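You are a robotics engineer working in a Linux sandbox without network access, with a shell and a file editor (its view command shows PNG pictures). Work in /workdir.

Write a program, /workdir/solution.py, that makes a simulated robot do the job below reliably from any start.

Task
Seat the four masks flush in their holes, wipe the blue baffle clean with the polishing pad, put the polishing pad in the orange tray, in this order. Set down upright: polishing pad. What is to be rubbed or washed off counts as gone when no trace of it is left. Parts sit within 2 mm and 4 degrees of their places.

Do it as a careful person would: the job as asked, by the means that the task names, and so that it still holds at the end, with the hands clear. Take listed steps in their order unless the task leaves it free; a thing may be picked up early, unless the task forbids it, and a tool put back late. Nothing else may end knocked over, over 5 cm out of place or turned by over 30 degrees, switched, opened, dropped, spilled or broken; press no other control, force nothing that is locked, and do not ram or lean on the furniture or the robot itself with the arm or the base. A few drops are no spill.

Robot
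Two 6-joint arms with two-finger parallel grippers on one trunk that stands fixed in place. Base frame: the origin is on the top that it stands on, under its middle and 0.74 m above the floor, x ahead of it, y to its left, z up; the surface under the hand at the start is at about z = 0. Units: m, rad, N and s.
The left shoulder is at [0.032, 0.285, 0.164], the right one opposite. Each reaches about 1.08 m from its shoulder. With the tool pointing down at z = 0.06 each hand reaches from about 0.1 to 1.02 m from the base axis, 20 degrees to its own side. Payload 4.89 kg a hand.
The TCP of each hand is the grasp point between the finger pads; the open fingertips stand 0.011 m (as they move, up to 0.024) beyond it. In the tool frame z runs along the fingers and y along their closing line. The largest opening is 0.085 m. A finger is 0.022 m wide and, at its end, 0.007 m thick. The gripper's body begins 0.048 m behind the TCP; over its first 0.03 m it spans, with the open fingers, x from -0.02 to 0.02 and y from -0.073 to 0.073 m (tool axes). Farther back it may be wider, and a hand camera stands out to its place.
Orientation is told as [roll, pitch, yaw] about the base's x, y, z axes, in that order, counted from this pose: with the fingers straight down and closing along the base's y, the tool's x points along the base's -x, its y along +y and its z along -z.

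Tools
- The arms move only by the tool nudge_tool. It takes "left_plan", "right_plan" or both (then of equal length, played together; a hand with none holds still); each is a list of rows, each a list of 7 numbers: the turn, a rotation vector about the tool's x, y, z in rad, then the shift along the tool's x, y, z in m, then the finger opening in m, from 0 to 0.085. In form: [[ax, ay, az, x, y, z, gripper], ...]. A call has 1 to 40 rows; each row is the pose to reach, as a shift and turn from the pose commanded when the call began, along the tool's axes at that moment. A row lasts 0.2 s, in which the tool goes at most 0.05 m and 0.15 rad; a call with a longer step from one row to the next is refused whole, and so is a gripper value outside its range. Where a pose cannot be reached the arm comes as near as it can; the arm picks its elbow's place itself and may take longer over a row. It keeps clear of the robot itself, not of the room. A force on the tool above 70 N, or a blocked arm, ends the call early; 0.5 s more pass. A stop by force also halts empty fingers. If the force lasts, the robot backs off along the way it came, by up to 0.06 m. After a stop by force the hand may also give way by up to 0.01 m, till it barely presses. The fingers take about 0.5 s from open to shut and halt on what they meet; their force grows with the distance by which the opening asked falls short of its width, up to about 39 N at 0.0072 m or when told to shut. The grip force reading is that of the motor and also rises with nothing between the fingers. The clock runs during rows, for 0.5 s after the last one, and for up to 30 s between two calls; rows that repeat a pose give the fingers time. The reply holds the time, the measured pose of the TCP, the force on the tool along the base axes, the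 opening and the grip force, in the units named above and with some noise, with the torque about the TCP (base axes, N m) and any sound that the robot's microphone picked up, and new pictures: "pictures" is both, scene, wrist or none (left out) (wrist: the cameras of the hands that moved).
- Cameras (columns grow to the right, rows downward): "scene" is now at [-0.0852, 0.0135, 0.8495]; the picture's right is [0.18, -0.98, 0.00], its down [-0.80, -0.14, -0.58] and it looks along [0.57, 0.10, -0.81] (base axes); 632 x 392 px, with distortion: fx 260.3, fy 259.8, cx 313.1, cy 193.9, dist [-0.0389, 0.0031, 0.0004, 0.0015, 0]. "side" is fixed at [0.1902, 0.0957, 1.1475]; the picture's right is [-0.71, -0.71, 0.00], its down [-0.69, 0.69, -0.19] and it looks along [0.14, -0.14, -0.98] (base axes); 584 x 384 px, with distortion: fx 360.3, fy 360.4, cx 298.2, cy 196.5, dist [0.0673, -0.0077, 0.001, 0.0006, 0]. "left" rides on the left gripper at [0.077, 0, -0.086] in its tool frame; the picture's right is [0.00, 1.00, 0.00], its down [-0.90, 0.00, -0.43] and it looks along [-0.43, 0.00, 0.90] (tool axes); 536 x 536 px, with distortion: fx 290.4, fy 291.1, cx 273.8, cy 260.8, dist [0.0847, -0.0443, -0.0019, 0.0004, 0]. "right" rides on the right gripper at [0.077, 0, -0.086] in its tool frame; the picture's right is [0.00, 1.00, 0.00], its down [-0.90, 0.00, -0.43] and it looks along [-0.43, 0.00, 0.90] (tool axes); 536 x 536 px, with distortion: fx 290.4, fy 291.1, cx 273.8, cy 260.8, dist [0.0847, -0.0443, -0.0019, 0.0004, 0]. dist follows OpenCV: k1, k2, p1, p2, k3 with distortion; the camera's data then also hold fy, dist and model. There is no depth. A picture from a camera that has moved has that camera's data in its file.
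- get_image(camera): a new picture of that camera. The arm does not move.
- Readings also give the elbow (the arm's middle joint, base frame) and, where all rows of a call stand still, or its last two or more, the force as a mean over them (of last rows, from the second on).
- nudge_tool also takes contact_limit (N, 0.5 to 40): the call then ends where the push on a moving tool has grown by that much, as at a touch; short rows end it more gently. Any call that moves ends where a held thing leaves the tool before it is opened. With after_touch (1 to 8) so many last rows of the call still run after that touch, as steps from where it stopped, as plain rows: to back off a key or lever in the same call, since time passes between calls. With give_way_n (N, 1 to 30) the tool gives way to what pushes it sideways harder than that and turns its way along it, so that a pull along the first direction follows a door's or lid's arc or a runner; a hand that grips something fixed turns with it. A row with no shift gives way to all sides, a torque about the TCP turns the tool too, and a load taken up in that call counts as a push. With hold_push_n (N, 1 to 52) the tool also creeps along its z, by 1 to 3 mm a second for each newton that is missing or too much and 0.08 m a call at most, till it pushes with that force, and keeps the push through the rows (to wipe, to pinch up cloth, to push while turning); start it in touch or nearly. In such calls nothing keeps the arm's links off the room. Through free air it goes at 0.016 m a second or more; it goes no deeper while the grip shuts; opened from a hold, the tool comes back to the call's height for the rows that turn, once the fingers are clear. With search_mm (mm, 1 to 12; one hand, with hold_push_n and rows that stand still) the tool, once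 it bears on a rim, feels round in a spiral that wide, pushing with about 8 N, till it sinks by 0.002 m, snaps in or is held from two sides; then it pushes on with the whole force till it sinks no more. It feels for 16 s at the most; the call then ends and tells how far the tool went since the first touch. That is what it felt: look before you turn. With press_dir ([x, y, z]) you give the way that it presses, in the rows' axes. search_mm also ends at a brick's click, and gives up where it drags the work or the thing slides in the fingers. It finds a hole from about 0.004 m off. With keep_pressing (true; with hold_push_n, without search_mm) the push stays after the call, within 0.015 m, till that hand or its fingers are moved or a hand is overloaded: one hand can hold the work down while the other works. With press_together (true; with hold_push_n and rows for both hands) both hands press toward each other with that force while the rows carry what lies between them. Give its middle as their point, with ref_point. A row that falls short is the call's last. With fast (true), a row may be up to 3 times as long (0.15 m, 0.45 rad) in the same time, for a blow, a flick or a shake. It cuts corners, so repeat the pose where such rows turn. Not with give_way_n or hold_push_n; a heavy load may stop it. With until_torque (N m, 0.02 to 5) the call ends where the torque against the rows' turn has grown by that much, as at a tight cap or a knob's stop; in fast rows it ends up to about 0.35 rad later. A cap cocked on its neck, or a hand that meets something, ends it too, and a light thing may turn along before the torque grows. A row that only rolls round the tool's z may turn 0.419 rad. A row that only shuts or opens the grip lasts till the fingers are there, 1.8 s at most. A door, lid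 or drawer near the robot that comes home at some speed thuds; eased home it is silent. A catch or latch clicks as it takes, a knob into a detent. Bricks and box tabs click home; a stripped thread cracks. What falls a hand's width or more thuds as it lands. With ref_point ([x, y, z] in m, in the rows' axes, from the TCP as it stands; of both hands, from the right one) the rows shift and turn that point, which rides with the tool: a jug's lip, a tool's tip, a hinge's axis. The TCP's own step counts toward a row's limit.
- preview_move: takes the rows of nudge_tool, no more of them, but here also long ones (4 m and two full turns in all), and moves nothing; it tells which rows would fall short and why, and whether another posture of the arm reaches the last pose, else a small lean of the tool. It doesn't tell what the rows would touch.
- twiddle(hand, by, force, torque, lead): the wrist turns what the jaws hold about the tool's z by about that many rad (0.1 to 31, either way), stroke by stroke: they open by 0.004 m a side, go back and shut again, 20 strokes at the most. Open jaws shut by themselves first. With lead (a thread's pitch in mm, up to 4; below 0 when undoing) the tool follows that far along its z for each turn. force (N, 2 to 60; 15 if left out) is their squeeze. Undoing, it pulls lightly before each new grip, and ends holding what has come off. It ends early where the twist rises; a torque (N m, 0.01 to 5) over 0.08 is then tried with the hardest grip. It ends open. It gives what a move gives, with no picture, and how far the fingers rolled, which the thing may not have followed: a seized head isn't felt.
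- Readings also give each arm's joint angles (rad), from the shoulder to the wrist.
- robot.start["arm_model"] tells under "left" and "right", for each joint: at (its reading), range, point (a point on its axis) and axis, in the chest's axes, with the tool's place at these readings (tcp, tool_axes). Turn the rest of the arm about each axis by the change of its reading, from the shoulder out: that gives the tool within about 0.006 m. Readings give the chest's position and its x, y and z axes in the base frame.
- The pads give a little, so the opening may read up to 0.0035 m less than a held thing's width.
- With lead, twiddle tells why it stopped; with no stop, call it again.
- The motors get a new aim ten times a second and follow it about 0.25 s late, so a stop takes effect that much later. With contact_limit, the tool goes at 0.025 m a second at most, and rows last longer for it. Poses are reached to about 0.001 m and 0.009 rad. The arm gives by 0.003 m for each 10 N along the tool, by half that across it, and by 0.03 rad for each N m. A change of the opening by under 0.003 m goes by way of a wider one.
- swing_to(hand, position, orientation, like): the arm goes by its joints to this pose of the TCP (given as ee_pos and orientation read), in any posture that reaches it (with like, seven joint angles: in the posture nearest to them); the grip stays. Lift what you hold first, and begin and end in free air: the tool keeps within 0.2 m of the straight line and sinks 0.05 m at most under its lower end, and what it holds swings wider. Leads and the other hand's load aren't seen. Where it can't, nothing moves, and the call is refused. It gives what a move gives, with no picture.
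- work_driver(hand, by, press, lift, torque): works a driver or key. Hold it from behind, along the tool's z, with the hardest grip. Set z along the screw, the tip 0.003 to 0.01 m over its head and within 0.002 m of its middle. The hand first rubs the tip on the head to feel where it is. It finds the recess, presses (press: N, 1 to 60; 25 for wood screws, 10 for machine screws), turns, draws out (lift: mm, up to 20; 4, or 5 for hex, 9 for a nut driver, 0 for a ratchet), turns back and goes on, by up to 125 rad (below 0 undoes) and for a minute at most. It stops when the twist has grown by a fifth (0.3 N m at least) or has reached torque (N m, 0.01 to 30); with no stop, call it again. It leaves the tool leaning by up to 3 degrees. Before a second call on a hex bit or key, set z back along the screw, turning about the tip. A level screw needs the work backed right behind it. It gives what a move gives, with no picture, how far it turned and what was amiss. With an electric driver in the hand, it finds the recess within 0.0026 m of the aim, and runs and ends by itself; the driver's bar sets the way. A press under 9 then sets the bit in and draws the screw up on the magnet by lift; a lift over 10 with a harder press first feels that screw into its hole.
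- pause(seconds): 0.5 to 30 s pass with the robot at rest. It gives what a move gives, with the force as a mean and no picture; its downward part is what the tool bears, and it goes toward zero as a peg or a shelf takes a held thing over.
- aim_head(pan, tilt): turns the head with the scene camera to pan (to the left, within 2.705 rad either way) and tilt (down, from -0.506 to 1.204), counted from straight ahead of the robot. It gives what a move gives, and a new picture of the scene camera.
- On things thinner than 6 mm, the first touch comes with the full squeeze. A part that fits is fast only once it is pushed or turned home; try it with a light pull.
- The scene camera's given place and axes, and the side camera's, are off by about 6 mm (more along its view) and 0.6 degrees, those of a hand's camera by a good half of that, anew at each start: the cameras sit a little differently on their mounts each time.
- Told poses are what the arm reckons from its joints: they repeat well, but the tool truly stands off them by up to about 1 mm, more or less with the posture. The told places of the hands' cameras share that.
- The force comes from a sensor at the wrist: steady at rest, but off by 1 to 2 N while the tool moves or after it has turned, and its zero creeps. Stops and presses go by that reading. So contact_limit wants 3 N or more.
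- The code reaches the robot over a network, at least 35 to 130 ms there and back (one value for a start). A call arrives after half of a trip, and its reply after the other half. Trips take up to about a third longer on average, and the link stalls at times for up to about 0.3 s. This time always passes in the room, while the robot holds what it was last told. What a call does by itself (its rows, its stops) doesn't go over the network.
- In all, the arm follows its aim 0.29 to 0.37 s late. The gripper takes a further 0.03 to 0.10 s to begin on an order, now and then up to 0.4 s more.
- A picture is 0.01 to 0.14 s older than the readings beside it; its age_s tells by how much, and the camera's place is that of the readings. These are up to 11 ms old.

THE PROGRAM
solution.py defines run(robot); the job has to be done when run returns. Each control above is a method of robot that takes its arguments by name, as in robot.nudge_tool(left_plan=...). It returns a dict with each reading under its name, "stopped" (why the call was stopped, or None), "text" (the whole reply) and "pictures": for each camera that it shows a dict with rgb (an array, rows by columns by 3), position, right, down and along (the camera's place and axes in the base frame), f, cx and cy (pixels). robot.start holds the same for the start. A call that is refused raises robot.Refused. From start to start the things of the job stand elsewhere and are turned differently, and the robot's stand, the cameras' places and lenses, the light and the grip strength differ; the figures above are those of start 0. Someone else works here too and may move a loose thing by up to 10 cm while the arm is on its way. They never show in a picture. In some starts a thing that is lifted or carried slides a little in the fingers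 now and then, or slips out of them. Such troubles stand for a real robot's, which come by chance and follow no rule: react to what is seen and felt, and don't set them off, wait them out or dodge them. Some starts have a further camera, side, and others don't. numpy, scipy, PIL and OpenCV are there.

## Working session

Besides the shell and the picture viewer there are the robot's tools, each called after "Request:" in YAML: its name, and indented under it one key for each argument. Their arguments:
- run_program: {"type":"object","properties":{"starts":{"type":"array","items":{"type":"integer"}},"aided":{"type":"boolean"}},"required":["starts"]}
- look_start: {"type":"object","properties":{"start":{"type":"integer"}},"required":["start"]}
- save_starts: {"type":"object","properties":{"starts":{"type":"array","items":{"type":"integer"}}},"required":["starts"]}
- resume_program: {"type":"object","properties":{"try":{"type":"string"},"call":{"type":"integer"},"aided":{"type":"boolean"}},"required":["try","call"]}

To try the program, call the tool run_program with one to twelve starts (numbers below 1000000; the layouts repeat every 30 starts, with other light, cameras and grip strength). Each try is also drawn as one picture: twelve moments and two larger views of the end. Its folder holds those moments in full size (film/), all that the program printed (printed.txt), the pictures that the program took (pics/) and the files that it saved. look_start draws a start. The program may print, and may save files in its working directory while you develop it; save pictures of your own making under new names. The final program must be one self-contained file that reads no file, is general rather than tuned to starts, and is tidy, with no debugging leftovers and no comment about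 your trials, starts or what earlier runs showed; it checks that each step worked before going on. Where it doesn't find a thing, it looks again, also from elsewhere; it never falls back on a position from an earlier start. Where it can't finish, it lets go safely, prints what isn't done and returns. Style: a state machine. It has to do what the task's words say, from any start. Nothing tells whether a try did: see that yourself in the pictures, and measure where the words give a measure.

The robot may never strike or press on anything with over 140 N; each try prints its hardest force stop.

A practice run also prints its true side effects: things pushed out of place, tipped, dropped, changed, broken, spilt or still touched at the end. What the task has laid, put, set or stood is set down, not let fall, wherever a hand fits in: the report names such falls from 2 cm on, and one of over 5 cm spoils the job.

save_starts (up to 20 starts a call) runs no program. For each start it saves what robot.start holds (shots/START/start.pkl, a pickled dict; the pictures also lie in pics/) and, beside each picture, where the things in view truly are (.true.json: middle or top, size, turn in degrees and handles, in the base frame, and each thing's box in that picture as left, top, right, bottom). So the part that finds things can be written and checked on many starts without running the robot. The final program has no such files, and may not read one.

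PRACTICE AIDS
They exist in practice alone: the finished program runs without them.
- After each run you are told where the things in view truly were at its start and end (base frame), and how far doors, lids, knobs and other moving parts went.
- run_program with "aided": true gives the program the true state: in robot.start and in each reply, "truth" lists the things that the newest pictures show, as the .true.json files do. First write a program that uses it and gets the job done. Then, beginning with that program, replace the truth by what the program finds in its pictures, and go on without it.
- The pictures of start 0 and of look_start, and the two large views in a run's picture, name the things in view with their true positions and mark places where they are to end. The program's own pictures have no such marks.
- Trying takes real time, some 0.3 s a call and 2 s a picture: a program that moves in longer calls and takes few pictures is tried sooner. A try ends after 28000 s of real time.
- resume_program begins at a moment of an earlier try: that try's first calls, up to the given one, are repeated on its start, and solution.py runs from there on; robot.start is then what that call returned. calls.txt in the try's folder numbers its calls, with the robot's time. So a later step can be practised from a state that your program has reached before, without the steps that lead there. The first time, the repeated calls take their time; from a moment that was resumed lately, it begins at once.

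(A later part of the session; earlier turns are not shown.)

```bash
cd /workdir && sed -n 1,470p solution.py
```

```text
"""Seat four masks in the baffle, wipe the baffle with the pad, put the pad in the tray.

Everything is found with the hand cameras, whose mounts are first calibrated on the
rims of the baffle's holes. The job is run by the state machine in class Job.

A hand pose is [x, y, z, yaw, lean]: the grip point near the fingertips, the turn about
the vertical, and the lean about the fingers' closing line. A thing's pose is
[x, y, z, yaw, tilt about x, tilt about y], taken at the middle of its plate's top face.
"""
import itertools
from collections import Counter
from dataclasses import dataclass
from enum import Enum, auto
from functools import cached_property, partial

import cv2
import numpy as np
from scipy import ndimage
from scipy.linalg import block_diag
from scipy.optimize import least_squares
from scipy.spatial.distance import cdist
from scipy.spatial.transform import Rotation

UP = np.array([0.0, 0.0, 1.0])

# The robot (m, rad).
UPPER_ARM, FOREARM, WRIST_SIDE, WRIST_LINK, WRIST_TO_TCP = 0.425, 0.392, 0.134, 0.1, 0.242
WIDE_OPEN, EMPTY = 0.085, 0.006            # openings of the fingers
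GRIP_AHEAD = 0.012                         # from the TCP to the grip point
TIP_AHEAD = 0.012                          # from the grip point to the nearly shut tips
FINGER_HALF = 0.011
CAMERA_AT = np.array([0.077, 0.0, -0.086])
GAZE = 0.15                                # lean at which the free part of the view is plumb
LEAN_LIMITS = (-0.55, 1.05)                # within which the gripper stays over its fingertips
OWN_BODY_GAP = 0.036                       # the arm refuses to come nearer to itself

# The bench that the arms have to stay within (m).
BENCH_AHEAD, BENCH_ASIDE = 0.70, 0.62
TALL = 0.28                                # what may stand behind the baffle
SAFE_HEIGHT = 0.33

# Forces (N).
TOUCH, SEAT_PUSH, WIPE_PUSH = 5.0, 12.0, 8.0


class Trouble(Exception):
    """A step did not go as it should."""


# ---------------------------------------------------------------- shapes

def arc(radius, start, end, corners):
    angles = np.linspace(start, end, corners)
    return radius * np.c_[np.cos(angles), np.sin(angles)]


def doubled(half):
    return np.vstack([half, -half])


def circle(radius):
    return arc(radius, 0, 2 * np.pi, 49)[:-1]


def rectangle(half_x, half_y):
    return doubled(np.array([[half_x, -half_y], [half_x, half_y]]))


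def turned(points, yaw):
    c, s = np.cos(yaw), np.sin(yaw)
    return np.asarray(points) @ np.array([[c, s], [-s, c]])


def wrapped(angle, period):
    return (angle + period / 2) % period - period / 2 if period else 0.0


def apart(a, b):
    return float(np.hypot(a[0] - b[0], a[1] - b[1]))


def at_height(points, z):
    return np.c_[points, np.full(len(points), z)]


def sampled(outline, count):
    """Evenly spaced points on a polygon, and its outward normals there."""
    sides = np.roll(outline, -1, axis=0) - outline
    lengths = np.linalg.norm(sides, axis=1)
    ends = np.cumsum(lengths)
    along = (np.arange(count) + 0.5) * ends[-1] / count
    side = np.searchsorted(ends, along)
    way = sides[side] / lengths[side, None]
    points = outline[side] + way * (along - ends[side] + lengths[side])[:, None]
    return at_height(points, 0.0), at_height(np.c_[way[:, 1], -way[:, 0]], 0.0)


def thing_axes(pose):
    tilt = cv2.Rodrigues(np.array([pose[4], pose[5], 0.0]))[0]
    return tilt @ cv2.Rodrigues(pose[3] * UP)[0]


def placed(points, pose):
    return points @ thing_axes(pose).T + pose[:3]


@dataclass(eq=False)
class Shape:
    """A flat plate with a knob on it; period is the turn after which it looks the same."""
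    name: str
    colour: str
    outline: np.ndarray
    thickness: float
    period: float
    knob: np.ndarray = None
    knob_height: float = 0.0

    @property
    def radius(self):
        return np.linalg.norm(self.outline, axis=1).max()

    @property
    def has_bar(self):
        return len(self.knob) == 4


WOOFER = Shape("woofer mask", "wood", circle(0.058), 0.0065, 0.0, circle(0.009), 0.022)
TWEETER = Shape("tweeter mask", "wood", doubled(arc(0.0361, -1.011, 1.011, 7)), 0.0065, np.pi,
                circle(0.009), 0.022)
PORT = Shape("port mask", "wood", doubled(arc(0.0138, -np.pi / 2, np.pi / 2, 7) + [0.0228, 0]),
             0.0065, np.pi, rectangle(0.016, 0.0063), 0.022)
PAD = Shape("polishing pad", "black", circle(0.0238), 0.0164, 0.0, circle(0.016), 0.0426)
PAD_RINGS = np.array([[0.0238, 0.0], [0.016, 0.034], [0.0128, 0.0426]])    # radius, height
TRAY = Shape("orange tray", "orange", rectangle(0.055, 0.055), 0.018, np.pi / 2)
# What can lie on its side: its tilt and height then, and the colours of its knob and its plate.
FALLEN = {PORT: (1.94, 0.013, ("knob", "plate")), PAD: (1.8, 0.025, ("handle", "wool"))}
RIGHTS_ITSELF = 0.55                       # the tilt from which they drop back on their base
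PATCH = Shape("fallen thing", "", circle(0.024), 0.018, 0.0)
MASKS = (WOOFER, WOOFER, TWEETER, PORT)    # in the leaflet's order
BAFFLE_SIZE = np.array([0.215, 0.42])
BAFFLE_TOP = 0.023                         # nominal; measured before it is relied on
HOLE_PLAY = 0.0014                         # from a mask's outline to the rim of its hole
TRAY_FLOOR = 0.004


@dataclass(eq=False)
class Thing:
    shape: Shape
    pose: np.ndarray
    score: float = 1.0

    @property
    def tilt(self):
        return float(np.hypot(*self.pose[4:]))

    @property
    def fallen(self):
        return self.tilt > 1.2

    @property
    def lowest(self):
        return self.pose[2] - self.shape.thickness - self.shape.radius * np.sin(self.tilt)

    def rim(self, count, margin=0.0):
        """Points on its outline, widened by the margin, and the outward normals there."""
        points, normals = sampled(self.shape.outline, count)
        return placed(points + margin * normals, self.pose), normals @ thing_axes(self.pose).T

    def blocks(self):
        """Rounded upright boxes round it: x, y, yaw, half x, half y, rounding, top."""
        x, y, z, yaw = self.pose[:4]
        parts = [(self.shape.outline, z + self.shape.radius * np.sin(self.tilt))]
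        if self.shape is TRAY:
            parts.append((self.shape.outline, z + 0.006))
        else:
            parts.append((self.shape.knob, z + self.shape.knob_height + 0.004))
        found = []
        for outline, top in parts:
            half = outline.max(axis=0)
            rounding = 0.0 if len(outline) == 4 else half.min()
            found.append([x, y, yaw, *(half - rounding), rounding, top])
        return found


# ---------------------------------------------------------------- seeing

# How far the six numbers of a thing's pose may be off before a fit.
FLAT = np.array([0.01, 0.01, 0.0005, 0.3, 0.003, 0.003])
ASKEW = np.array([0.01, 0.01, 0.006, 0.3, 0.15, 0.15])
STEADY = np.array([0.002, 0.0006, 0.0002, 0.1, 0.003, 0.003])
SLID = np.array([0.005, 0.0006, 0.004, 0.2, 0.005, 0.12])


class Grid:
    """A level sheet of sample points; rows run along its own x, columns along its own y."""

    def __init__(self, middle, half, z, step, yaw=0.0):
        self.step, self.z = step, z
        ticks = [np.arange(-h, h + step / 2, step) for h in np.broadcast_to(half, 2)]
        self.local = np.stack(np.meshgrid(*ticks, indexing="ij"), axis=-1)
        self.xy = turned(self.local, yaw) + np.asarray(middle)[:2]
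        self.points = np.dstack([self.xy, np.full(self.xy.shape[:2], z)])

    def covered_by(self, thing, margin):
        local = turned(self.xy - thing.pose[:2], -thing.pose[3])
        points, normals = sampled(thing.shape.outline, 32)
        return (local @ normals[:, :2].T - (points * normals).sum(axis=1)).max(axis=2) < margin


class Camera:
    """What has been learnt of a hand camera: its mount's error and the bench's colour in it."""

    def __init__(self):
        self.mount = np.zeros(6)
        self.white = None

    def balanced(self, rgb):
        rgb = rgb.astype(np.float32) + 1
        if self.white is None:
            pixels = cv2.GaussianBlur(rgb, (0, 0), 2)[:len(rgb) * 5 // 9].reshape(-1, 3)
            light = pixels[pixels.min(axis=1) >= np.percentile(pixels.min(axis=1), 45)]
            level = light.mean(axis=1, keepdims=True)
            self.white = np.median(light / level, axis=0) * np.median(level)
        return rgb / self.white


class View:
    """One picture of a hand camera, with its geometry and its colours."""

    def __init__(self, picture, camera, blinds):
        self.camera = camera
        self.rgb = camera.balanced(picture["rgb"])
        self.told_origin = np.array(picture["position"], float)
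        self.told_axes = Rotation.from_matrix(
            np.c_[picture["right"], picture["down"], picture["along"]]).as_matrix()
        self.focal = np.array([picture["f"], picture.get("fy", picture["f"])])
        self.centre = np.array([picture["cx"], picture["cy"]])
        self.dist = picture.get("dist", np.zeros(5))
        self.free = np.zeros(self.rgb.shape[:2], np.uint8)
        self.free[2:-2, 2:-2] = 1
        for points in blinds:
            self.hide(points)

    @property
    def origin(self):
        return self.told_origin + self.told_axes @ self.camera.mount[:3]

    def project(self, points):
        axes = self.told_axes @ cv2.Rodrigues(self.camera.mount[3:])[0]
        local = (points - self.origin) @ axes
        depth = np.maximum(local[..., 2], 1e-3)
        x, y = local[..., 0] / depth, local[..., 1] / depth
        k1, k2, p1, p2, k3 = self.dist
        inside = x * x + y * y < 2.0
        r2 = np.minimum(x * x + y * y, 2.0)
        gain = 1 + r2 * (k1 + r2 * (k2 + r2 * k3))
        u = x * gain + inside * (2 * p1 * x * y + p2 * (r2 + 2 * x * x))
        v = y * gain + inside * (2 * p2 * x * y + p1 * (r2 + 2 * y * y))
        return np.stack([u, v], axis=-1) * self.focal + self.centre

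    def hull(self, points):
        return cv2.convexHull(np.clip(self.project(points), -9000, 9000).round().astype(np.int32))

    def hide(self, points):
        """Marks what lies behind a convex body as not seen."""
        cv2.fillConvexPoly(self.free, self.hull(points), 0)

    @staticmethod
    def pick(image, pixels):
        pixels = np.clip(pixels, -9000, 9000).astype(np.float32)
        return cv2.remap(image.astype(np.float32), pixels[..., 0], pixels[..., 1], cv2.INTER_LINEAR)

    def at(self, image, points):
        return self.pick(image, self.project(points)[None])[0]

    def sees(self, points):
        return self.at(self.free, points) > 0.99

    def flatten(self, image, grid):
        """The image as it lies on the grid, and where the grid is seen."""
        pixels = self.project(grid.points)
        return self.pick(image, pixels), self.pick(self.free, pixels) > 0.99

    def shadow(self, points, grid):
        """The part of the grid that is in line with a convex body."""
        image = cv2.fillConvexPoly(np.zeros_like(self.free), self.hull(points), 1)
        return self.pick(image, self.project(grid.points)) > 0.5

    @cached_property
    def tones(self):
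        """Redness, yellowness and brightness, all against the bench."""
        soft = cv2.GaussianBlur(self.rgb, (0, 0), 1.0)
        red, green, blue = np.moveaxis(np.log(soft), 2, 0)
        return red - green, green - blue, soft.max(axis=2)

    def likeness(self, colour):
        red, yellow, bright = self.tones
        if colour == "wood":
            wood = (red > 0.055) & (red < 0.36) & (yellow > 0.02) & (yellow < 0.5) & (bright > 0.3)
            dull = (red + yellow > 0.3) & (yellow < 0.25) & (bright < 0.75)
            return wood * (1 - 0.5 * dull)
        if colour == "knob":
            return (red > 0.17) & (red < 0.38) & (yellow > 0.21) & (yellow < 0.55)
        if colour == "black":
            return np.interp(bright, (0.4, 0.6), (1, 0)) * (np.abs(red + yellow) < 0.45)
        if colour == "plate":
            return self.likeness("wood") * ~self.likeness("knob")
        if colour == "handle":
            return (bright < 0.6) & (np.abs(red + yellow + 0.1) < 0.22)
        if colour == "wool":
            return (red > 0.02) & (yellow > 0.1) & (yellow > 1.7 * red)
        if colour == "orange":
            return (red > 0.36) & (yellow > 0.3)
        if colour == "blue":
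            return (red < -0.05) & (yellow < -0.25)
        return (red + yellow > 0.15) | (bright < 0.45) & (yellow > -0.25)     # an open hole

    @cached_property
    def signals(self):
        """For each kind of edge an image that steps up, going outward, and the least step."""
        red, _, blue = np.moveaxis(self.rgb, 2, 0)
        return {"rim": (blue - red, 0.04),
                "wood": (np.dstack([1.7 * self.rgb.mean(axis=2), 2 * (red - blue)]), 0.025),
                "knob": (np.minimum(-self.tones[0] - self.tones[1], 0.0), 0.025),
                "black": (np.minimum(self.rgb.max(axis=2), 0.7), 0.04)}

    def edges(self, kind, points, normals, reach):
        """The innermost clear edge within reach (px) of each point: seen, found, pixel, normal."""
        image, least = self.signals[kind]
        pixels = self.project(points)
        along = self.project(points + 1e-4 * np.cross(UP, normals)) - pixels
        across = np.c_[-along[:, 1], along[:, 0]] / (np.linalg.norm(along, axis=1)[:, None] + 1e-12)
        offsets = np.arange(-reach - 2, reach + 2.01, 0.25)
        scan = pixels[:, None] + offsets[None, :, None] * across[:, None]
        aside = np.c_[across[:, 1], -across[:, 0]][:, None]
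        profile = np.atleast_3d(sum(self.pick(image, scan + k * aside) for k in (-1, 0, 1)) / 3)
        slope = 4 * ndimage.gaussian_filter1d(profile, 3, axis=1, order=1)
        slope = np.linalg.norm(slope, axis=2) if slope.shape[2] > 1 else slope[..., 0]
        free = ndimage.minimum_filter1d(self.pick(self.free, scan), 13, axis=1) > 0.99
        peak = (slope >= np.roll(slope, 1, axis=1)) & (slope > np.roll(slope, -1, axis=1)) & free
        peak &= np.abs(offsets) <= reach
        peak &= slope > np.maximum(least, 0.45 * (slope * peak).max(axis=1, keepdims=True))
        first, rows = peak.argmax(axis=1), np.arange(len(points))
        before, at, after = (slope[rows, first + k] for k in (-1, 0, 1))
        fine = np.clip(0.5 * (before - after) / (before - 2 * at + after - 1e-9), -1, 1)
        seen = free[:, len(offsets) // 2]
        where = pixels + (offsets[first] + 0.25 * fine)[:, None] * across
        return seen, seen & peak.any(axis=1), where, across


def match(grid, like, seen, shape, yaws=None, least_seen=0.6, count=1):
    """The best places for a shape: its colour inside the outline, and none round it."""
    if yaws is None:
        yaws = np.arange(0, shape.period, np.pi / 20) if shape.period else [0.0]
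    reach = int((shape.radius + 0.012) / grid.step)
    seen = seen.astype(np.float32)
    best, best_yaw = np.full(like.shape, -1.0), np.zeros(like.shape)
    for yaw in yaws:
        inside = np.zeros((2 * reach + 1,) * 2, np.uint8)
        corners = (turned(shape.outline, yaw)[:, ::-1] / grid.step + reach) * 16
        cv2.fillConvexPoly(inside, corners.round().astype(np.int32), 1, shift=4)
        away = ndimage.distance_transform_edt(inside == 0) * grid.step
        score, enough = 0.0, True
        for sign, part in ((1, inside), (-1, (away > 0.0015) & (away < 0.009))):
            kernel = (part / part.sum()).astype(np.float32)
            share = cv2.filter2D(seen, -1, kernel, borderType=cv2.BORDER_CONSTANT)
            total = cv2.filter2D(like * seen, -1, kernel, borderType=cv2.BORDER_CONSTANT)
            score = score + sign * total / np.maximum(share, 1e-3)
            enough = enough & (share > least_seen)
        better = enough & (score > best)
        best[better], best_yaw[better] = score[better], yaw
    found = []
    for _ in range(count):
        at = np.unravel_index(cv2.GaussianBlur(best, (0, 0), 0.7).argmax(), best.shape)
        found.append(Thing(shape, np.r_[grid.points[at], best_yaw[at], 0, 0], best[at]))
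        best[np.linalg.norm(grid.xy - grid.xy[at], axis=2) < 1.5 * shape.radius] = -1
    return found


def pad_contours(eye):
    """The parts of the pad's rings that stand out against what is behind it."""
    radii, heights = PAD_RINGS.T
    scales = eye[2] / (eye[2] - heights)
    middles = eye[:2] * (1 - scales[:, None])
    found = []
    for radius, height, scale, middle in zip(radii, heights, scales, middles):
        ways = circle(1.0)
        ways = ways[(cdist(middle + scale * radius * ways, middles) - scales * radii).min(axis=1) > -1e-5]
        found.append((at_height(radius * ways, height), at_height(ways, 0.0)))
    points, normals = map(np.vstack, zip(*found))
    return [("black", points, normals, np.ones(len(points)))]


def contours(shape, pose, eye, swell=0.0):
    """The edges of a thing as seen from eye: kind, points, normals and weights, in its axes."""
    eye = (eye - pose[:3]) @ thing_axes(pose)
    if shape is PAD:
        return pad_contours(eye)
    knob, knob_normals = sampled(shape.knob, 40)
    far = ((eye - knob) * knob_normals).sum(axis=1) < 0
    knob += np.where(far[:, None], (shape.knob_height - 0.0028) * UP, -0.0004 * knob_normals)
    rim, rim_normals = sampled(shape.outline, 96)
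    rim += swell * rim_normals
    cast = eye + (knob - eye) * (eye[2] / (eye[2] - knob[:, 2:]))
    hull = cv2.convexHull(cast[:, :2].astype(np.float32) * 1000)
    clear = np.array([cv2.pointPolygonTest(hull, point[:2] * 1000, True) < -2 for point in rim])
    wall = ((eye - rim) * rim_normals).sum(axis=1) / eye[2] * shape.thickness
    return [("wood", rim[clear], rim_normals[clear], np.where(wall > 0.0005, 0.4, 1.0)[clear]),
            ("knob", knob, knob_normals, np.full(len(knob), 0.6))]


def fit_edges(model, guess, views, slack, reaches, heading=0.0):
    """The pose at which a model lies on the pictures' edges, and the share of it that does.

    slack is how far the guess may be off, in axes turned by heading.
    """
    pose, score = guess, 0.0
    turn = turned(np.eye(2), heading)
    prior = block_diag(turn, np.eye(2), turn) / slack[:, None]
    for reach in reaches:
        marks, weights, visible = [], [], 0
        for view in views:
            for kind, points, normals, weight in model(pose, view.origin):
                seen, found, where, across = view.edges(
                    kind, placed(points, pose), normals @ thing_axes(pose).T, reach)
                marks.append((view, points[found], where[found], across[found]))
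                weights = np.r_[weights, weight[found]]
                visible += weight[seen].sum()

        def misses(moved):
            return np.concatenate([((view.project(placed(points, moved)) - where) * across).sum(axis=1)
                                   for view, points, where, across in marks])

        miss, change = misses(pose), np.zeros(6)
        slopes = np.stack([misses(pose + step) - miss for step in 1e-5 * np.eye(6)], axis=1) / 1e-5
        for _ in range(12):
            trust = weights / np.hypot(1, (miss + slopes @ change) * weights * 5 / reach)
            change = -np.linalg.lstsq(np.vstack([slopes * trust[:, None], prior]),
                                      np.r_[miss * trust, prior @ (pose - guess)], rcond=None)[0]
        pose = pose + change
        score = np.exp(-misses(pose) ** 2 / 1.5) @ weights / max(visible, 15)
    return pose, score


def refine(thing, views, slack, reaches=(6, 4, 2.5), heading=0.0):
    model = partial(contours, thing.shape)
    return Thing(thing.shape, *fit_edges(model, thing.pose, views, slack, reaches, heading))


def best_fit(thing, views, plain, odd, starts, heading=0.0):
    """Fits a thing as it is expected to be, unless a looser fit from a start is clearly better."""
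    def merit(fit):
        off = fit.pose - thing.pose
        return fit.score - 0.03 - min(10 * abs(off[2]) + 0.8 * np.hypot(*off[4:]), 0.15)

    expected = refine(thing, views, plain, heading=heading)
    if expected.score > 0.85:
        return expected
    other = max((refine(Thing(thing.shape, thing.pose + start), views, odd, (10, 6, 4, 2.5), heading)
                 for start in starts), key=merit)
    return other if merit(other) > expected.score else expected


def fit_lying(thing, views):
    """A thing lies flat on its floor, or else leans on something.

    Dark things beside the pad blur its place, so it is also tried round about.
    """
    starts = [np.r_[0, 0, 0, 0, tilt] for tilt in ((0, 0), (0.35, 0), (-0.35, 0), (0, 0.35), (0, -0.35))]
    fit = best_fit(thing, views, FLAT, ASKEW, starts)
```

```bash
cd /workdir && sed -n 470,625p solution.py
```

```text
    fit = best_fit(thing, views, FLAT, ASKEW, starts)
    if thing.shape is not PAD or fit.score > 0.65:
        return fit
    beside = max((refine(Thing(PAD, thing.pose + np.r_[aside, 0, 0, 0, 0]), views, FLAT)
                  for aside in (*circle(0.009)[::8], *circle(0.018)[::4])), key=lambda fit: fit.score)
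    return beside if beside.score > 0.65 else fit


def fit_held(thing, view, heading):
    """A thing sits in the fingers as it did, or else has slid and tipped between them."""
    starts = [np.r_[-drop * UP, 0, 0, 0] for drop in np.arange(0, 0.7 * thing.shape.knob_height, 0.006)]
    return best_fit(thing, [view], STEADY, ASKEW if thing.shape is PAD else SLID, starts, heading)


def fit_seated(hole, views):
    """A mask in its hole, where the thin gap round it may blur its edge outward."""
    fits = [fit_edges(partial(contours, hole.shape, swell=swell), hole.pose, views, ASKEW, (6, 4, 2.5))
            for swell in (0.0, 0.00025, 0.0005, 0.00075)]
    return Thing(hole.shape, *max(fits, key=lambda fit: fit[1]))


def has_knob(view, thing):
    """Whether the knob's colour shows where the top of the knob should be."""
    top = placed(at_height(0.6 * sampled(thing.shape.knob, 24)[0][:, :2], thing.shape.knob_height),
                 thing.pose)
    colour = "handle" if thing.shape is PAD else "knob"
    return view.at(view.likeness(colour), top).mean() > 0.35


def fit_fallen(view, shape, near):
    """The best fit of a thing on its side near a point of its floor, by its two colours."""
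    tilt, height, colours = FALLEN[shape]
    grid = Grid(near, 0.075, near[2], 0.0015)
    knob_like, plate_like = (view.flatten(view.likeness(colour), grid)[0] for colour in colours)
    bodies = [np.vstack([at_height(outline, 0.0), at_height(outline, z)])
              for outline, z in ((shape.knob, shape.knob_height), (shape.outline, -shape.thickness))]
    fits = []
    for yaw in np.radians(np.arange(0, 360, 7.5)):
        pose = np.r_[near + height * UP, yaw, turned([tilt, 0.0], yaw)]
        knob, plate = (view.shadow(placed(body, pose), grid) for body in bodies)
        around = ndimage.binary_dilation(knob | plate, iterations=5) & ~(knob | plate)
        terms = ((0.4 * knob_like, knob & ~plate), (0.6 * plate_like, plate & ~knob),
                 (-0.4 * knob_like - plate_like, around))
        score = sum(cv2.filter2D(like, -1, part / max(part.sum(), 1), borderType=cv2.BORDER_CONSTANT)
                    for like, part in terms)
        fits.append(Thing(shape, np.r_[grid.xy.reshape(-1, 2)[score.argmax()], pose[2:]], score.max()))
    return max(fits, key=lambda fit: fit.score)


def find_baffle(view):
    """The largest blue patch as x, y and yaw, and whether it has the baffle's size."""
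    grid = Grid(view.origin, 0.5, BAFFLE_TOP, 0.002)
    like, seen = view.flatten(view.likeness("blue"), grid)
    labels, count = ndimage.label(ndimage.binary_opening((like > 0.5) & seen))
    if not count:
        return None, False
    patch = labels == np.bincount(labels.ravel())[1:].argmax() + 1
    middle, size, angle = cv2.minAreaRect(grid.xy[patch].astype(np.float32) * 1000)
    yaw = wrapped(np.radians(angle) + np.pi / 2 * (size[0] > size[1]), np.pi)
    whole = np.abs(np.sort(size) / 1000 - BAFFLE_SIZE).max() < 0.03
    return np.r_[np.array(middle) / 1000, yaw], whole


def find_holes(view, baffle):
    """One hole for each mask, in the order of MASKS; None unless all are there."""
    grid = Grid(baffle, 0.26, BAFFLE_TOP, 0.0015)
    like, seen = view.flatten(view.likeness("hole"), grid)
    seen &= (np.abs(turned(grid.local, -baffle[2])) < BAFFLE_SIZE / 2).all(axis=2)
    holes = [hole for shape, count in Counter(MASKS).items()
             for hole in match(grid, like, seen, shape, count=count)]
    return holes if min(hole.score for hole in holes) > 0.6 else None


def rims_of(holes, margin):
    return tuple(map(np.vstack, zip(*(hole.rim(int(1500 * hole.shape.radius), margin) for hole in holes))))


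def fit_rims(holes, guess, views, reaches):
    """The pose that takes the holes from where they were measured to where they show, and a score."""
    points, normals = rims_of(holes, HOLE_PLAY)
    rims = [("rim", points, normals, np.ones(len(points)))]
    return fit_edges(lambda pose, eye: rims, guess, views, FLAT, reaches)


def calibrate(views, holes):
    """Fits the camera's mount and the holes' places to the rims in several views.

    Returns the holes, and the score of the one that fits worst.
    """
    camera = views[0].camera
    start = np.r_[np.zeros(6), BAFFLE_TOP, HOLE_PLAY, np.ravel([h.pose[[0, 1, 3]] for h in holes])]
    slack = np.r_[[0.005] * 3, [0.008] * 3, 0.005, 0.0002, [0.02, 0.02, 0.2] * len(holes)]

    def moved(values):
        return [Thing(hole.shape, np.array([x, y, values[6], yaw, 0, 0]))
                for hole, (x, y, yaw) in zip(holes, values[8:].reshape(-1, 3))]

    def model(values):
        camera.mount = values[:6].copy()
        return rims_of(moved(values), values[7])

    def misses(values):
        points = model(values)[0]
        return np.concatenate([((view.project(points) - where) * across).sum(axis=1)[found]
                               for view, (_, found, where, across) in zip(views, marks)])

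    values = start.copy()
    for reach in (20, 10, 4, 2):
        points, normals = model(values)
        marks = [view.edges("rim", points, normals, reach) for view in views]
        values = least_squares(lambda v: np.r_[misses(v), (v - start) / slack], values,
                               loss="soft_l1", f_scale=reach / 5, x_scale=slack, max_nfev=30).x
    holes = moved(values)
    camera.mount = values[:6].copy()
    return holes, min(fit_rims([hole], np.zeros(6), views, (2,))[1] for hole in holes)


def find_shift(view, holes, baffle):
    """The pose that takes the baffle from where it was measured to where it stands, and a score."""
    guesses = [np.zeros(6)]
    now, whole = find_baffle(view)
    if whole:
        yaw = now[2] - baffle[2]
        guesses.append(np.r_[now[:2] - turned(baffle[:2], yaw), 0, yaw, 0, 0])
    return max((fit_rims(holes, guess, [view], (12, 8, 4, 2)) for guess in guesses),
               key=lambda fit: fit[1])


def is_open(view, hole):
    """Whether the hole's inside is dark against the lacquer round it."""
    outline = sampled(hole.shape.outline, 24)[0]
    middle = placed(np.vstack([share * outline for share in (0.15, 0.35, 0.55)]), hole.pose)
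    inside, around = (view.at(view.tones[2], points) for points in (middle, hole.rim(32, 0.005)[0]))
    return np.percentile(inside, 80) < 0.55 * np.median(around)


def find_dirt(views, grid, holes):
    """Where the lacquer is pale from every side (a reflection moves), and where it was seen."""
    pale, looks = np.full(grid.xy.shape[:2], np.inf), np.zeros(grid.xy.shape[:2], int)
    for view in views:
        flat, seen = view.flatten(cv2.GaussianBlur(view.rgb, (0, 0), 0.8), grid)
        lacquer = seen & (view.flatten(view.likeness("blue"), grid)[0] > 0.5)
        if lacquer.any():
            red, _, blue = np.median(flat[lacquer], axis=0)
            pale = np.where(seen, np.minimum(pale, (flat[..., 0] - red) / blue), pale)
            looks += seen
    judged = looks >= 3
    for hole in holes:
        judged &= ~grid.covered_by(hole, 0.005)
    labels = ndimage.label(judged & (pale > 0.14))[0]
    return (labels > 0) & (np.bincount(labels.ravel())[labels] * grid.step ** 2 > 12e-6), judged


# ---------------------------------------------------------------- moving

def hand_axes(pose):
```

```bash
cd /workdir && sed -n 945,1330p solution.py
```

```text
# ---------------------------------------------------------------- the job

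class State(Enum):
    READY = auto()
    FIND_BAFFLE = auto()
    CALIBRATE = auto()
    CHOOSE = auto()
    LOCATE = auto()
    APPROACH = auto()
    GRIP = auto()
    CHECK_GRIP = auto()
    CARRY = auto()
    ALIGN = auto()
    SEAT = auto()
    CHECK_SEAT = auto()
    WIPE = auto()
    CHECK_WIPE = auto()
    STOW = auto()
    CHECK_STOW = auto()
    CHECK_ALL = auto()
    RECOVER = auto()
    PUT_BACK = auto()
    STAND_UP = auto()
    SURVEY = auto()
    GIVE_UP = auto()
    DONE = auto()


MOST_VISITS = 18                           # of one state within one step of the job
MOST_WIPES = 4
SLIDE = 0.004                              # of a load in the fingers, from which on it matters
STRIP = -0.045                             # from the baffle's middle to its strip without holes
LOOKOUTS = [(0.24, 0.30), (0.42, 0.33), (0.26, 0.06), (0.2, 0.17), (0.32, 0.46), (0.5, 0.42)]


class Job:
    """The state machine. Each state is the method of its name and returns the next one."""

    def __init__(self, robot):
        self.link = Link(robot)
        self.arms = [Arm(self.link, "right"), Arm(self.link, "left")]
        self.bench = Bench()
        self.holes = None
        self.filled = self.bench.seated
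        self.hole = None                   # number of the hole that is being filled
        self.shape = None                  # what is being fetched
        self.target = None
        self.grasp = None
        self.place_yaw = 0.0
        self.bad_grasps = []
        self.handled = set()               # shapes that have been lifted, and so may have fallen
        self.dirt = None
        self.wipes = 0
        self.clean = False
        self.stowed = False
        self.visits = Counter()

    def run(self):
        state = State.READY
        while state is not State.DONE:
            self.visits[state, self.hole] += 1
            if self.visits[state, self.hole] > MOST_VISITS:
                state = State.GIVE_UP
            try:
                state = getattr(self, state.name.lower())()
            except (Trouble, self.link.robot.Refused, ValueError, cv2.error) as trouble:
                print(f"{state.name.lower()}: {trouble}")
                state = State.DONE if state is State.GIVE_UP else State.RECOVER
        self.report()

    @property
    def wiped(self):
        return self.clean or self.wipes >= MOST_WIPES

    def report(self):
        undone = [f"a {shape.name} is not seated" for k, shape in enumerate(MASKS)
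                  if k not in self.filled]
        undone += ["the baffle is not wiped clean"] * (not self.clean)
        undone += ["the pad is not upright in the tray"] * (not self.stowed)
        print("Not done: " + "; ".join(undone) if undone else
              "Done: masks seated, baffle clean, pad upright in the tray.")

    # ---- getting about

    def use(self, arm):
        """Sends the other arm home, out of this one's way."""
        if arm is not self.arm:
            self.travel(self.arm.home)
            self.arm = arm

    def arm_near(self, point):
        return min(self.arms, key=lambda arm: apart(arm.base, point) - 0.15 * (arm is self.arm))

    def travel(self, *goals):
        corners = [self.arm.pose]
        for goal in goals:
            leg = self.bench.route(self.arm, corners[-1], goal, keep_lean=bool(self.arm.grip))
            if leg is None:
                raise Trouble(f"no free way for the {self.arm.name} arm")
            corners += leg[1:]
        path = self.bench.path(self.arm, corners)
        if self.arm.grip:
            self.carry_along(path)
        else:
            self.arm.follow([*path, path[-1], path[-1]])

    def carry_along(self, path):
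        """Carries the load along the path.

        The tray is too light to be felt, so its rim is passed in short legs, and the hand
        rises by as much as the load is seen to have slid down in the fingers.
        """
        arm, tray = self.arm, self.known(TRAY)
        stops = []
        if tray:
            away = cdist([arm.load(pose).pose[:2] for pose in path], tray.rim(48)[0][:, :2]).min(axis=1)
            stops = np.flatnonzero(away[:-1] < self.shape.radius + 0.015)[::2] + 1
        lift = np.zeros(5)
        for number, leg in enumerate(np.split(path, stops)):
            slid = self.see_load()[1] if number else 0.0
            lift[2] += slid
            if slid > SLIDE:
                arm.move(shifted(arm.pose, slid * UP), step=0.006, rest=1)
            self.feel_along(leg + lift)

    def feel_along(self, path):
        """Follows the path, feeling for obstacles.

        The force reading drifts as the arm turns, so a touch counts only where the load
        has slid, or where it comes again at the same place.
        """
        resumed = False
        while self.arm.follow([*path, path[-1], path[-1]], contact_limit=TOUCH):
            row = np.linalg.norm((path - self.arm.pose) * [1, 1, 1, 0.15, 0.15], axis=1).argmin()
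            if resumed and row < 2 or self.see_load()[1] > SLIDE:
                raise Trouble(f"the {self.shape.name} met something on its way")
            resumed, path = True, path[row:]

    def see_load(self):
        """Notes how the load now sits in the fingers; returns the picture and how far it slid."""
        view, before = self.arm.look(), self.arm.load()
        fit = fit_held(before, view, self.arm.pose[3])
        if fit.score > 0.35:
            self.arm.take(fit)
        return view, before.lowest - self.arm.load().lowest

    def look_at(self, point, distance, yaw=0.0, lean=GAZE):
        """Takes a picture of the point, from farther off or aslant if the arm needs the room."""
        outward = np.arctan2(*(np.asarray(point)[:2] - self.arm.base[:2])[::-1])
        stances = [(yaw, lean), (yaw, 0.0), *((outward, aslant) for aslant in (0.35, -0.2, 0.55, 0.8))]
        for farther, stance in itertools.product((0.0, 0.06, 0.12, 0.2), stances):
            pose = looking_at(point, distance + farther, *stance)
            gap, depth = self.bench.room(self.arm, pose)
            if (gap > OWN_BODY_GAP + 0.012 and not depth and self.arm.has_sight(pose, point)
                    and self.bench.route(self.arm, self.arm.pose, pose)):
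                self.travel(pose)
                return self.arm.look()
        raise Trouble("no place to look from")

    # ---- keeping track of things

    def patches(self, view, shape):
        """Places in the view, on the bench or on the baffle, with the colour and size of a shape."""
        found = []
        for floor in (0.0,) if shape is TRAY else (0.0, BAFFLE_TOP):
            height = view.origin[2] - floor
            grid = Grid(view.origin, min(1.1 * height, 0.4), floor + shape.thickness,
                        0.002 if height > 0.2 else 0.0012)
            like, seen = view.flatten(view.likeness(shape.colour), grid)
            for k, hole in enumerate(self.holes):
                if (k in self.filled) == (shape.colour == "wood"):
                    like = like * ~view.shadow(hole.rim(32, 0.002)[0], grid)
            for thing in match(grid, like, seen, shape, count=3):
                over = self.bench.on_baffle(thing.pose, 0.02 if floor else -0.02)
                if thing.score > (0.38 if shape is PAD else 0.55) and over == bool(floor):
                    found.append(thing)
        return found

    def detect_tray(self, view):
        """The tray, if it is in the view; where only a part of it shows, it stays as it is known."""
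        old = self.known(TRAY)
        return [old if old and new.score < 0.85 and apart(new.pose, old.pose) < 0.045 else new
                for new in self.patches(view, TRAY)[:1]]

    def detect(self, view, shape):
        """Loose things of that shape: where their colour shows or they last lay, if the edges agree."""
        last_seen = [Thing(shape, old.pose, 0.5) for old in self.bench.loose
                     if old.shape is shape and not old.fallen and view.sees(old.rim(16)[0]).all()]
        fits = [(guess, fit_lying(guess, [view])) for guess in self.patches(view, shape) + last_seen]
        found = [Thing(shape, fit.pose, guess.score + fit.score) for guess, fit in fits
                 if fit.score > max(0.56, 1.12 - guess.score) and has_knob(view, fit)]
        kept = []
        for thing in sorted(found, key=lambda thing: -thing.score):
            if all(apart(thing.pose, other.pose) > shape.radius for other in kept):
                kept.append(thing)
        if shape in self.handled and shape in FALLEN and not any(thing.score > 1.5 for thing in kept):
            return self.detect_fallen(view, shape, 0.6 if kept else 0.52) or kept
        return kept

    def detect_fallen(self, view, shape, least_score):
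        """The thing, if it is seen on its side."""
        grid = Grid(view.origin, 0.7 * view.origin[2], PATCH.thickness, 0.002)
        like, seen = view.flatten(np.maximum(*map(view.likeness, FALLEN[shape][2])), grid)
        spots = [patch.pose[:2] for patch in match(grid, like, seen, PATCH, count=6)
                 if patch.score > 0.3 and all(apart(patch.pose, hole.pose) > 0.04 for hole in self.holes)]
        fits = [fit_fallen(view, shape, np.r_[spot, BAFFLE_TOP * self.bench.on_baffle(spot)])
                for spot in spots]
        return sorted((fit for fit in fits if fit.score > least_score), key=lambda fit: fit.score)[-1:]

    def note(self, view):
        """Brings the list of loose things up to date with a picture; returns those in it."""
        fresh = self.detect_tray(view)
        wanted = {MASKS[k] for k in range(len(MASKS)) if k not in self.filled} | {PAD}
        for shape in (WOOFER, TWEETER, PORT, PAD):
            if shape in wanted:
                fresh += self.detect(view, shape)
        self.bench.loose = fresh + [old for old in self.bench.loose if not any(
            new.shape is old.shape and apart(new.pose, old.pose) < 0.11 for new in fresh)]
        return fresh

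    def forget(self, thing):
        self.bench.loose = [old for old in self.bench.loose if old is not thing]

    def known(self, shape):
        """The loose thing of that shape to deal with first: one that lies on the baffle, if any."""
        return max((thing for thing in self.bench.loose if thing.shape is shape), default=None,
                   key=lambda thing: (self.bench.on_baffle(thing.pose, shape.radius), thing.score))

    def search(self, shape):
        """Looks the bench over, with either hand, until a thing of that shape shows."""
        for arm in sorted(self.arms, key=lambda arm: arm is not self.arm):
            self.use(arm)
            for x, y in LOOKOUTS:
                self.note(self.look_at([x, arm.side * y, 0.0], 0.4))
                if self.known(shape):
                    return
        raise Trouble(f"the {shape.name} is not to be seen")

    def baffle_point(self, x, y):
        return np.r_[self.bench.baffle[:2] + turned([x, y], self.bench.baffle[2]), BAFFLE_TOP]

    def spare_spot(self, shape):
        """Where a thing is just over the baffle's plain strip, on this arm's side."""
        return self.baffle_point(STRIP, 0.16 * self.arm.side) + (shape.thickness + 0.02) * UP

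    def baffle_grid(self):
        return Grid(self.bench.baffle, BAFFLE_SIZE / 2 - 0.006, self.holes[0].pose[2], 0.001,
                    self.bench.baffle[2])

    # ---- states: getting ready

    def ready(self):
        for arm in self.arms:
            arm.move(np.r_[arm.pose[:2], max(arm.pose[2], SAFE_HEIGHT), arm.pose[3:]])
            arm.move(arm.home, step=0.04)
        return State.FIND_BAFFLE

    def find_baffle(self):
        self.use(self.arms[0])
        for spot in ((0.3, 0.0), (0.3, -0.2), (0.35, 0.12), (0.45, 0.0)):
            for _ in range(2):
                view = self.look_at([*spot, 0.0], 0.42)
                baffle, whole = find_baffle(view)
                self.holes = find_holes(view, baffle) if whole else None
                if self.holes:
                    self.bench.baffle = baffle
                    return State.CALIBRATE
                if baffle is None:
                    break
                spot = baffle[:2]
        raise Trouble("the baffle and its four holes are not to be seen")

    def calibrate(self):
        """Calibrates one hand's camera, and has that hand look over its side of the bench."""
        arm = next(arm for arm in self.arms if arm.holes is None)
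        self.use(arm)
        vary = 0.15 * (self.visits[State.CALIBRATE, None] - self.arms.index(arm) - 1)
        views = [self.look_at(self.baffle_point(0.0, arm.side * aside), distance,
                              -arm.side * (yaw + vary), lean)
                 for aside, distance, yaw, lean in (
                     (0.0, 0.33, 0.0, GAZE), (0.1, 0.2, -0.1, 0.4), (-0.1, 0.2, 0.2, 0.4),
                     (0.06, 0.24, 1.2, 0.6), (-0.02, 0.22, 2.2, GAZE))]
        holes, score = calibrate(views, self.holes)
        if score < 0.7:
            arm.camera.mount = np.zeros(6)
            raise Trouble("the views of the holes do not agree")
        arm.holes = self.holes = holes
        baffle, whole = find_baffle(views[0])
        if whole and self.dirt is None:
            self.bench.baffle = baffle
        dirt = find_dirt(views, self.baffle_grid(), holes)[0]
        self.dirt = dirt if self.dirt is None else dirt & ndimage.binary_dilation(self.dirt, iterations=5)
        x, y = LOOKOUTS[0]
        self.note(self.look_at([x, arm.side * y, 0.0], 0.4))
        return State.CHOOSE

    def choose(self):
        """Picks the next step of the job."""
        if self.holes is None:
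            return State.READY
        if any(arm.holes is None for arm in self.arms):
            return State.CALIBRATE
        empty = [k for k in range(len(MASKS)) if k not in self.filled]
        if not empty:
            self.hole, self.shape = None, PAD
            return State.CHECK_ALL if self.wiped and self.stowed else State.LOCATE
        if self.hole not in empty:
            self.shape = MASKS[empty[0]]
            mask = self.known(self.shape)
            source = mask.pose if mask else self.arm.base
            self.hole = max((k for k in empty if MASKS[k] is self.shape),
                            key=lambda k: apart(self.holes[k].pose, source))
        return State.LOCATE

    # ---- states: picking up

    def locate(self):
        for shape in (PAD, TRAY) if self.shape is PAD else (self.shape,):
            if not self.known(shape):
                self.search(shape)
        thing = self.known(self.shape)
        self.use(self.arm_near(self.known(TRAY if self.shape is PAD else self.shape).pose))
        self.forget(thing)
        aslant = 0.2 * (self.visits[State.LOCATE, self.hole] // 4 % 2)
        fresh = self.note(self.look_at(thing.pose, 0.28, 0.0, GAZE + aslant))
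        self.target = min((new for new in fresh if new.shape is self.shape),
                          key=lambda new: apart(new.pose, thing.pose), default=None)
        if self.target is None or apart(self.target.pose, thing.pose) > 0.11:
            return State.SURVEY if self.bench.on_baffle(thing.pose, 0.06) else State.LOCATE
        return State.APPROACH

    @staticmethod
    def grasp_pose(thing, yaw, lean):
        """The fingers round the knob, their tips just clear of the plate."""
        normal = thing_axes(thing.pose)[:, 2]
        slope = np.abs(normal @ hand_axes([0, 0, 0, yaw, lean]))
        height = slope @ [FINGER_HALF, 0.025, TIP_AHEAD] + (0.011 if thing.shape is PAD else 0.0025)
        point = thing.pose[:3] + height * normal
        if thing.fallen:
            over_floor = FALLEN[thing.shape][1] + height * normal[2]
            along_plate = UP - normal[2] * normal
            point += along_plate / along_plate[2] * max(0.0185 - over_floor, 0.0)
        return np.r_[point, yaw, lean]

    def approach_opening(self, thing, yaw):
        across = turned(thing.shape.knob, thing.pose[3] - yaw)[:, 1]
        return float(np.ptp(across)) + 0.02

    def strain(self, pose):
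        """How unwelcome a pose is for want of room; infinite where the arm cannot take it."""
        gap, depth = self.bench.room(self.arm, pose)
        if gap < OWN_BODY_GAP - 0.004:
            return np.inf
        return 40 * max(OWN_BODY_GAP + 0.016 - gap, 0) + 60 * depth

    def place_options(self, thing, grasp):
        """Cost and hand pose for each way of holding the thing, so gripped, level over its place."""
        grip = Grip(thing, grasp)
        spot = self.spare_spot(thing.shape)
        if thing.fallen:
            half_turns = np.arange(-1, 1.1, 0.125 if grip.askew < RIGHTS_ITSELF else 1)
            yaws = grasp[3] - wrapped(thing.pose[3], np.pi) + np.pi * half_turns
        elif grip.askew > 0.03:
            return []
        elif thing.shape is PAD:
            yaws = -self.arm.side * np.array([0, 0.8, 1.57])
        else:
            spot = self.arm.holes[self.hole].pose
            turn = wrapped(spot[3] - thing.pose[3], thing.shape.period)
            yaws = grasp[3] + turn + (thing.shape.period or 0.5) * np.arange(-2, 3)
        poses = [grip.level_at(spot, yaw) for yaw in yaws]
        return sorted(((self.strain(pose) + 0.15 * abs(pose[3] - grasp[3]) + 6 * grip.askew, pose)
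                       for pose in poses), key=lambda option: option[0])

    def grasp_options(self, thing):
        """Cost, grasp and pose over the place for the ways of taking a thing, best first."""
        if thing.shape.has_bar:
            turns = [(thing.pose[3] + k * np.pi / 2 + skew, 1.2 * (k % 2) + 4 * abs(skew))
                     for k in range(-5, 5) for skew in (0, -0.13, 0.13, -0.26, 0.26, -0.45, 0.45)]
        else:
            turns = [(yaw, 0.0) for yaw in np.radians(np.arange(-195, 196, 15))]
        normal = thing_axes(thing.pose)[:2, 2]
        liked_lean = {PAD: 0.0, WOOFER: 0.26}.get(thing.shape, 0.44)
        blocks = self.bench.blocks(without=thing)
        options = []
```

```bash
cd /workdir && python - <<'EOF'
import cv2,numpy as np
ns=[24,135,137,140,142,144,146,622]
ims=[]
for n in ns:
    im=cv2.imread(f'runs/025_start20022/pics/{n:03d}_right.png'); im=cv2.resize(im,(400,400),interpolation=cv2.INTER_AREA); cv2.putText(im,str(n),(5,20),0,0.6,(0,255,0),2); ims.append(im)
cv2.imwrite('v/a.png',np.vstack([np.hstack(ims[:4]),np.hstack(ims[4:])]))
EOF
```

```text
(no output)
```

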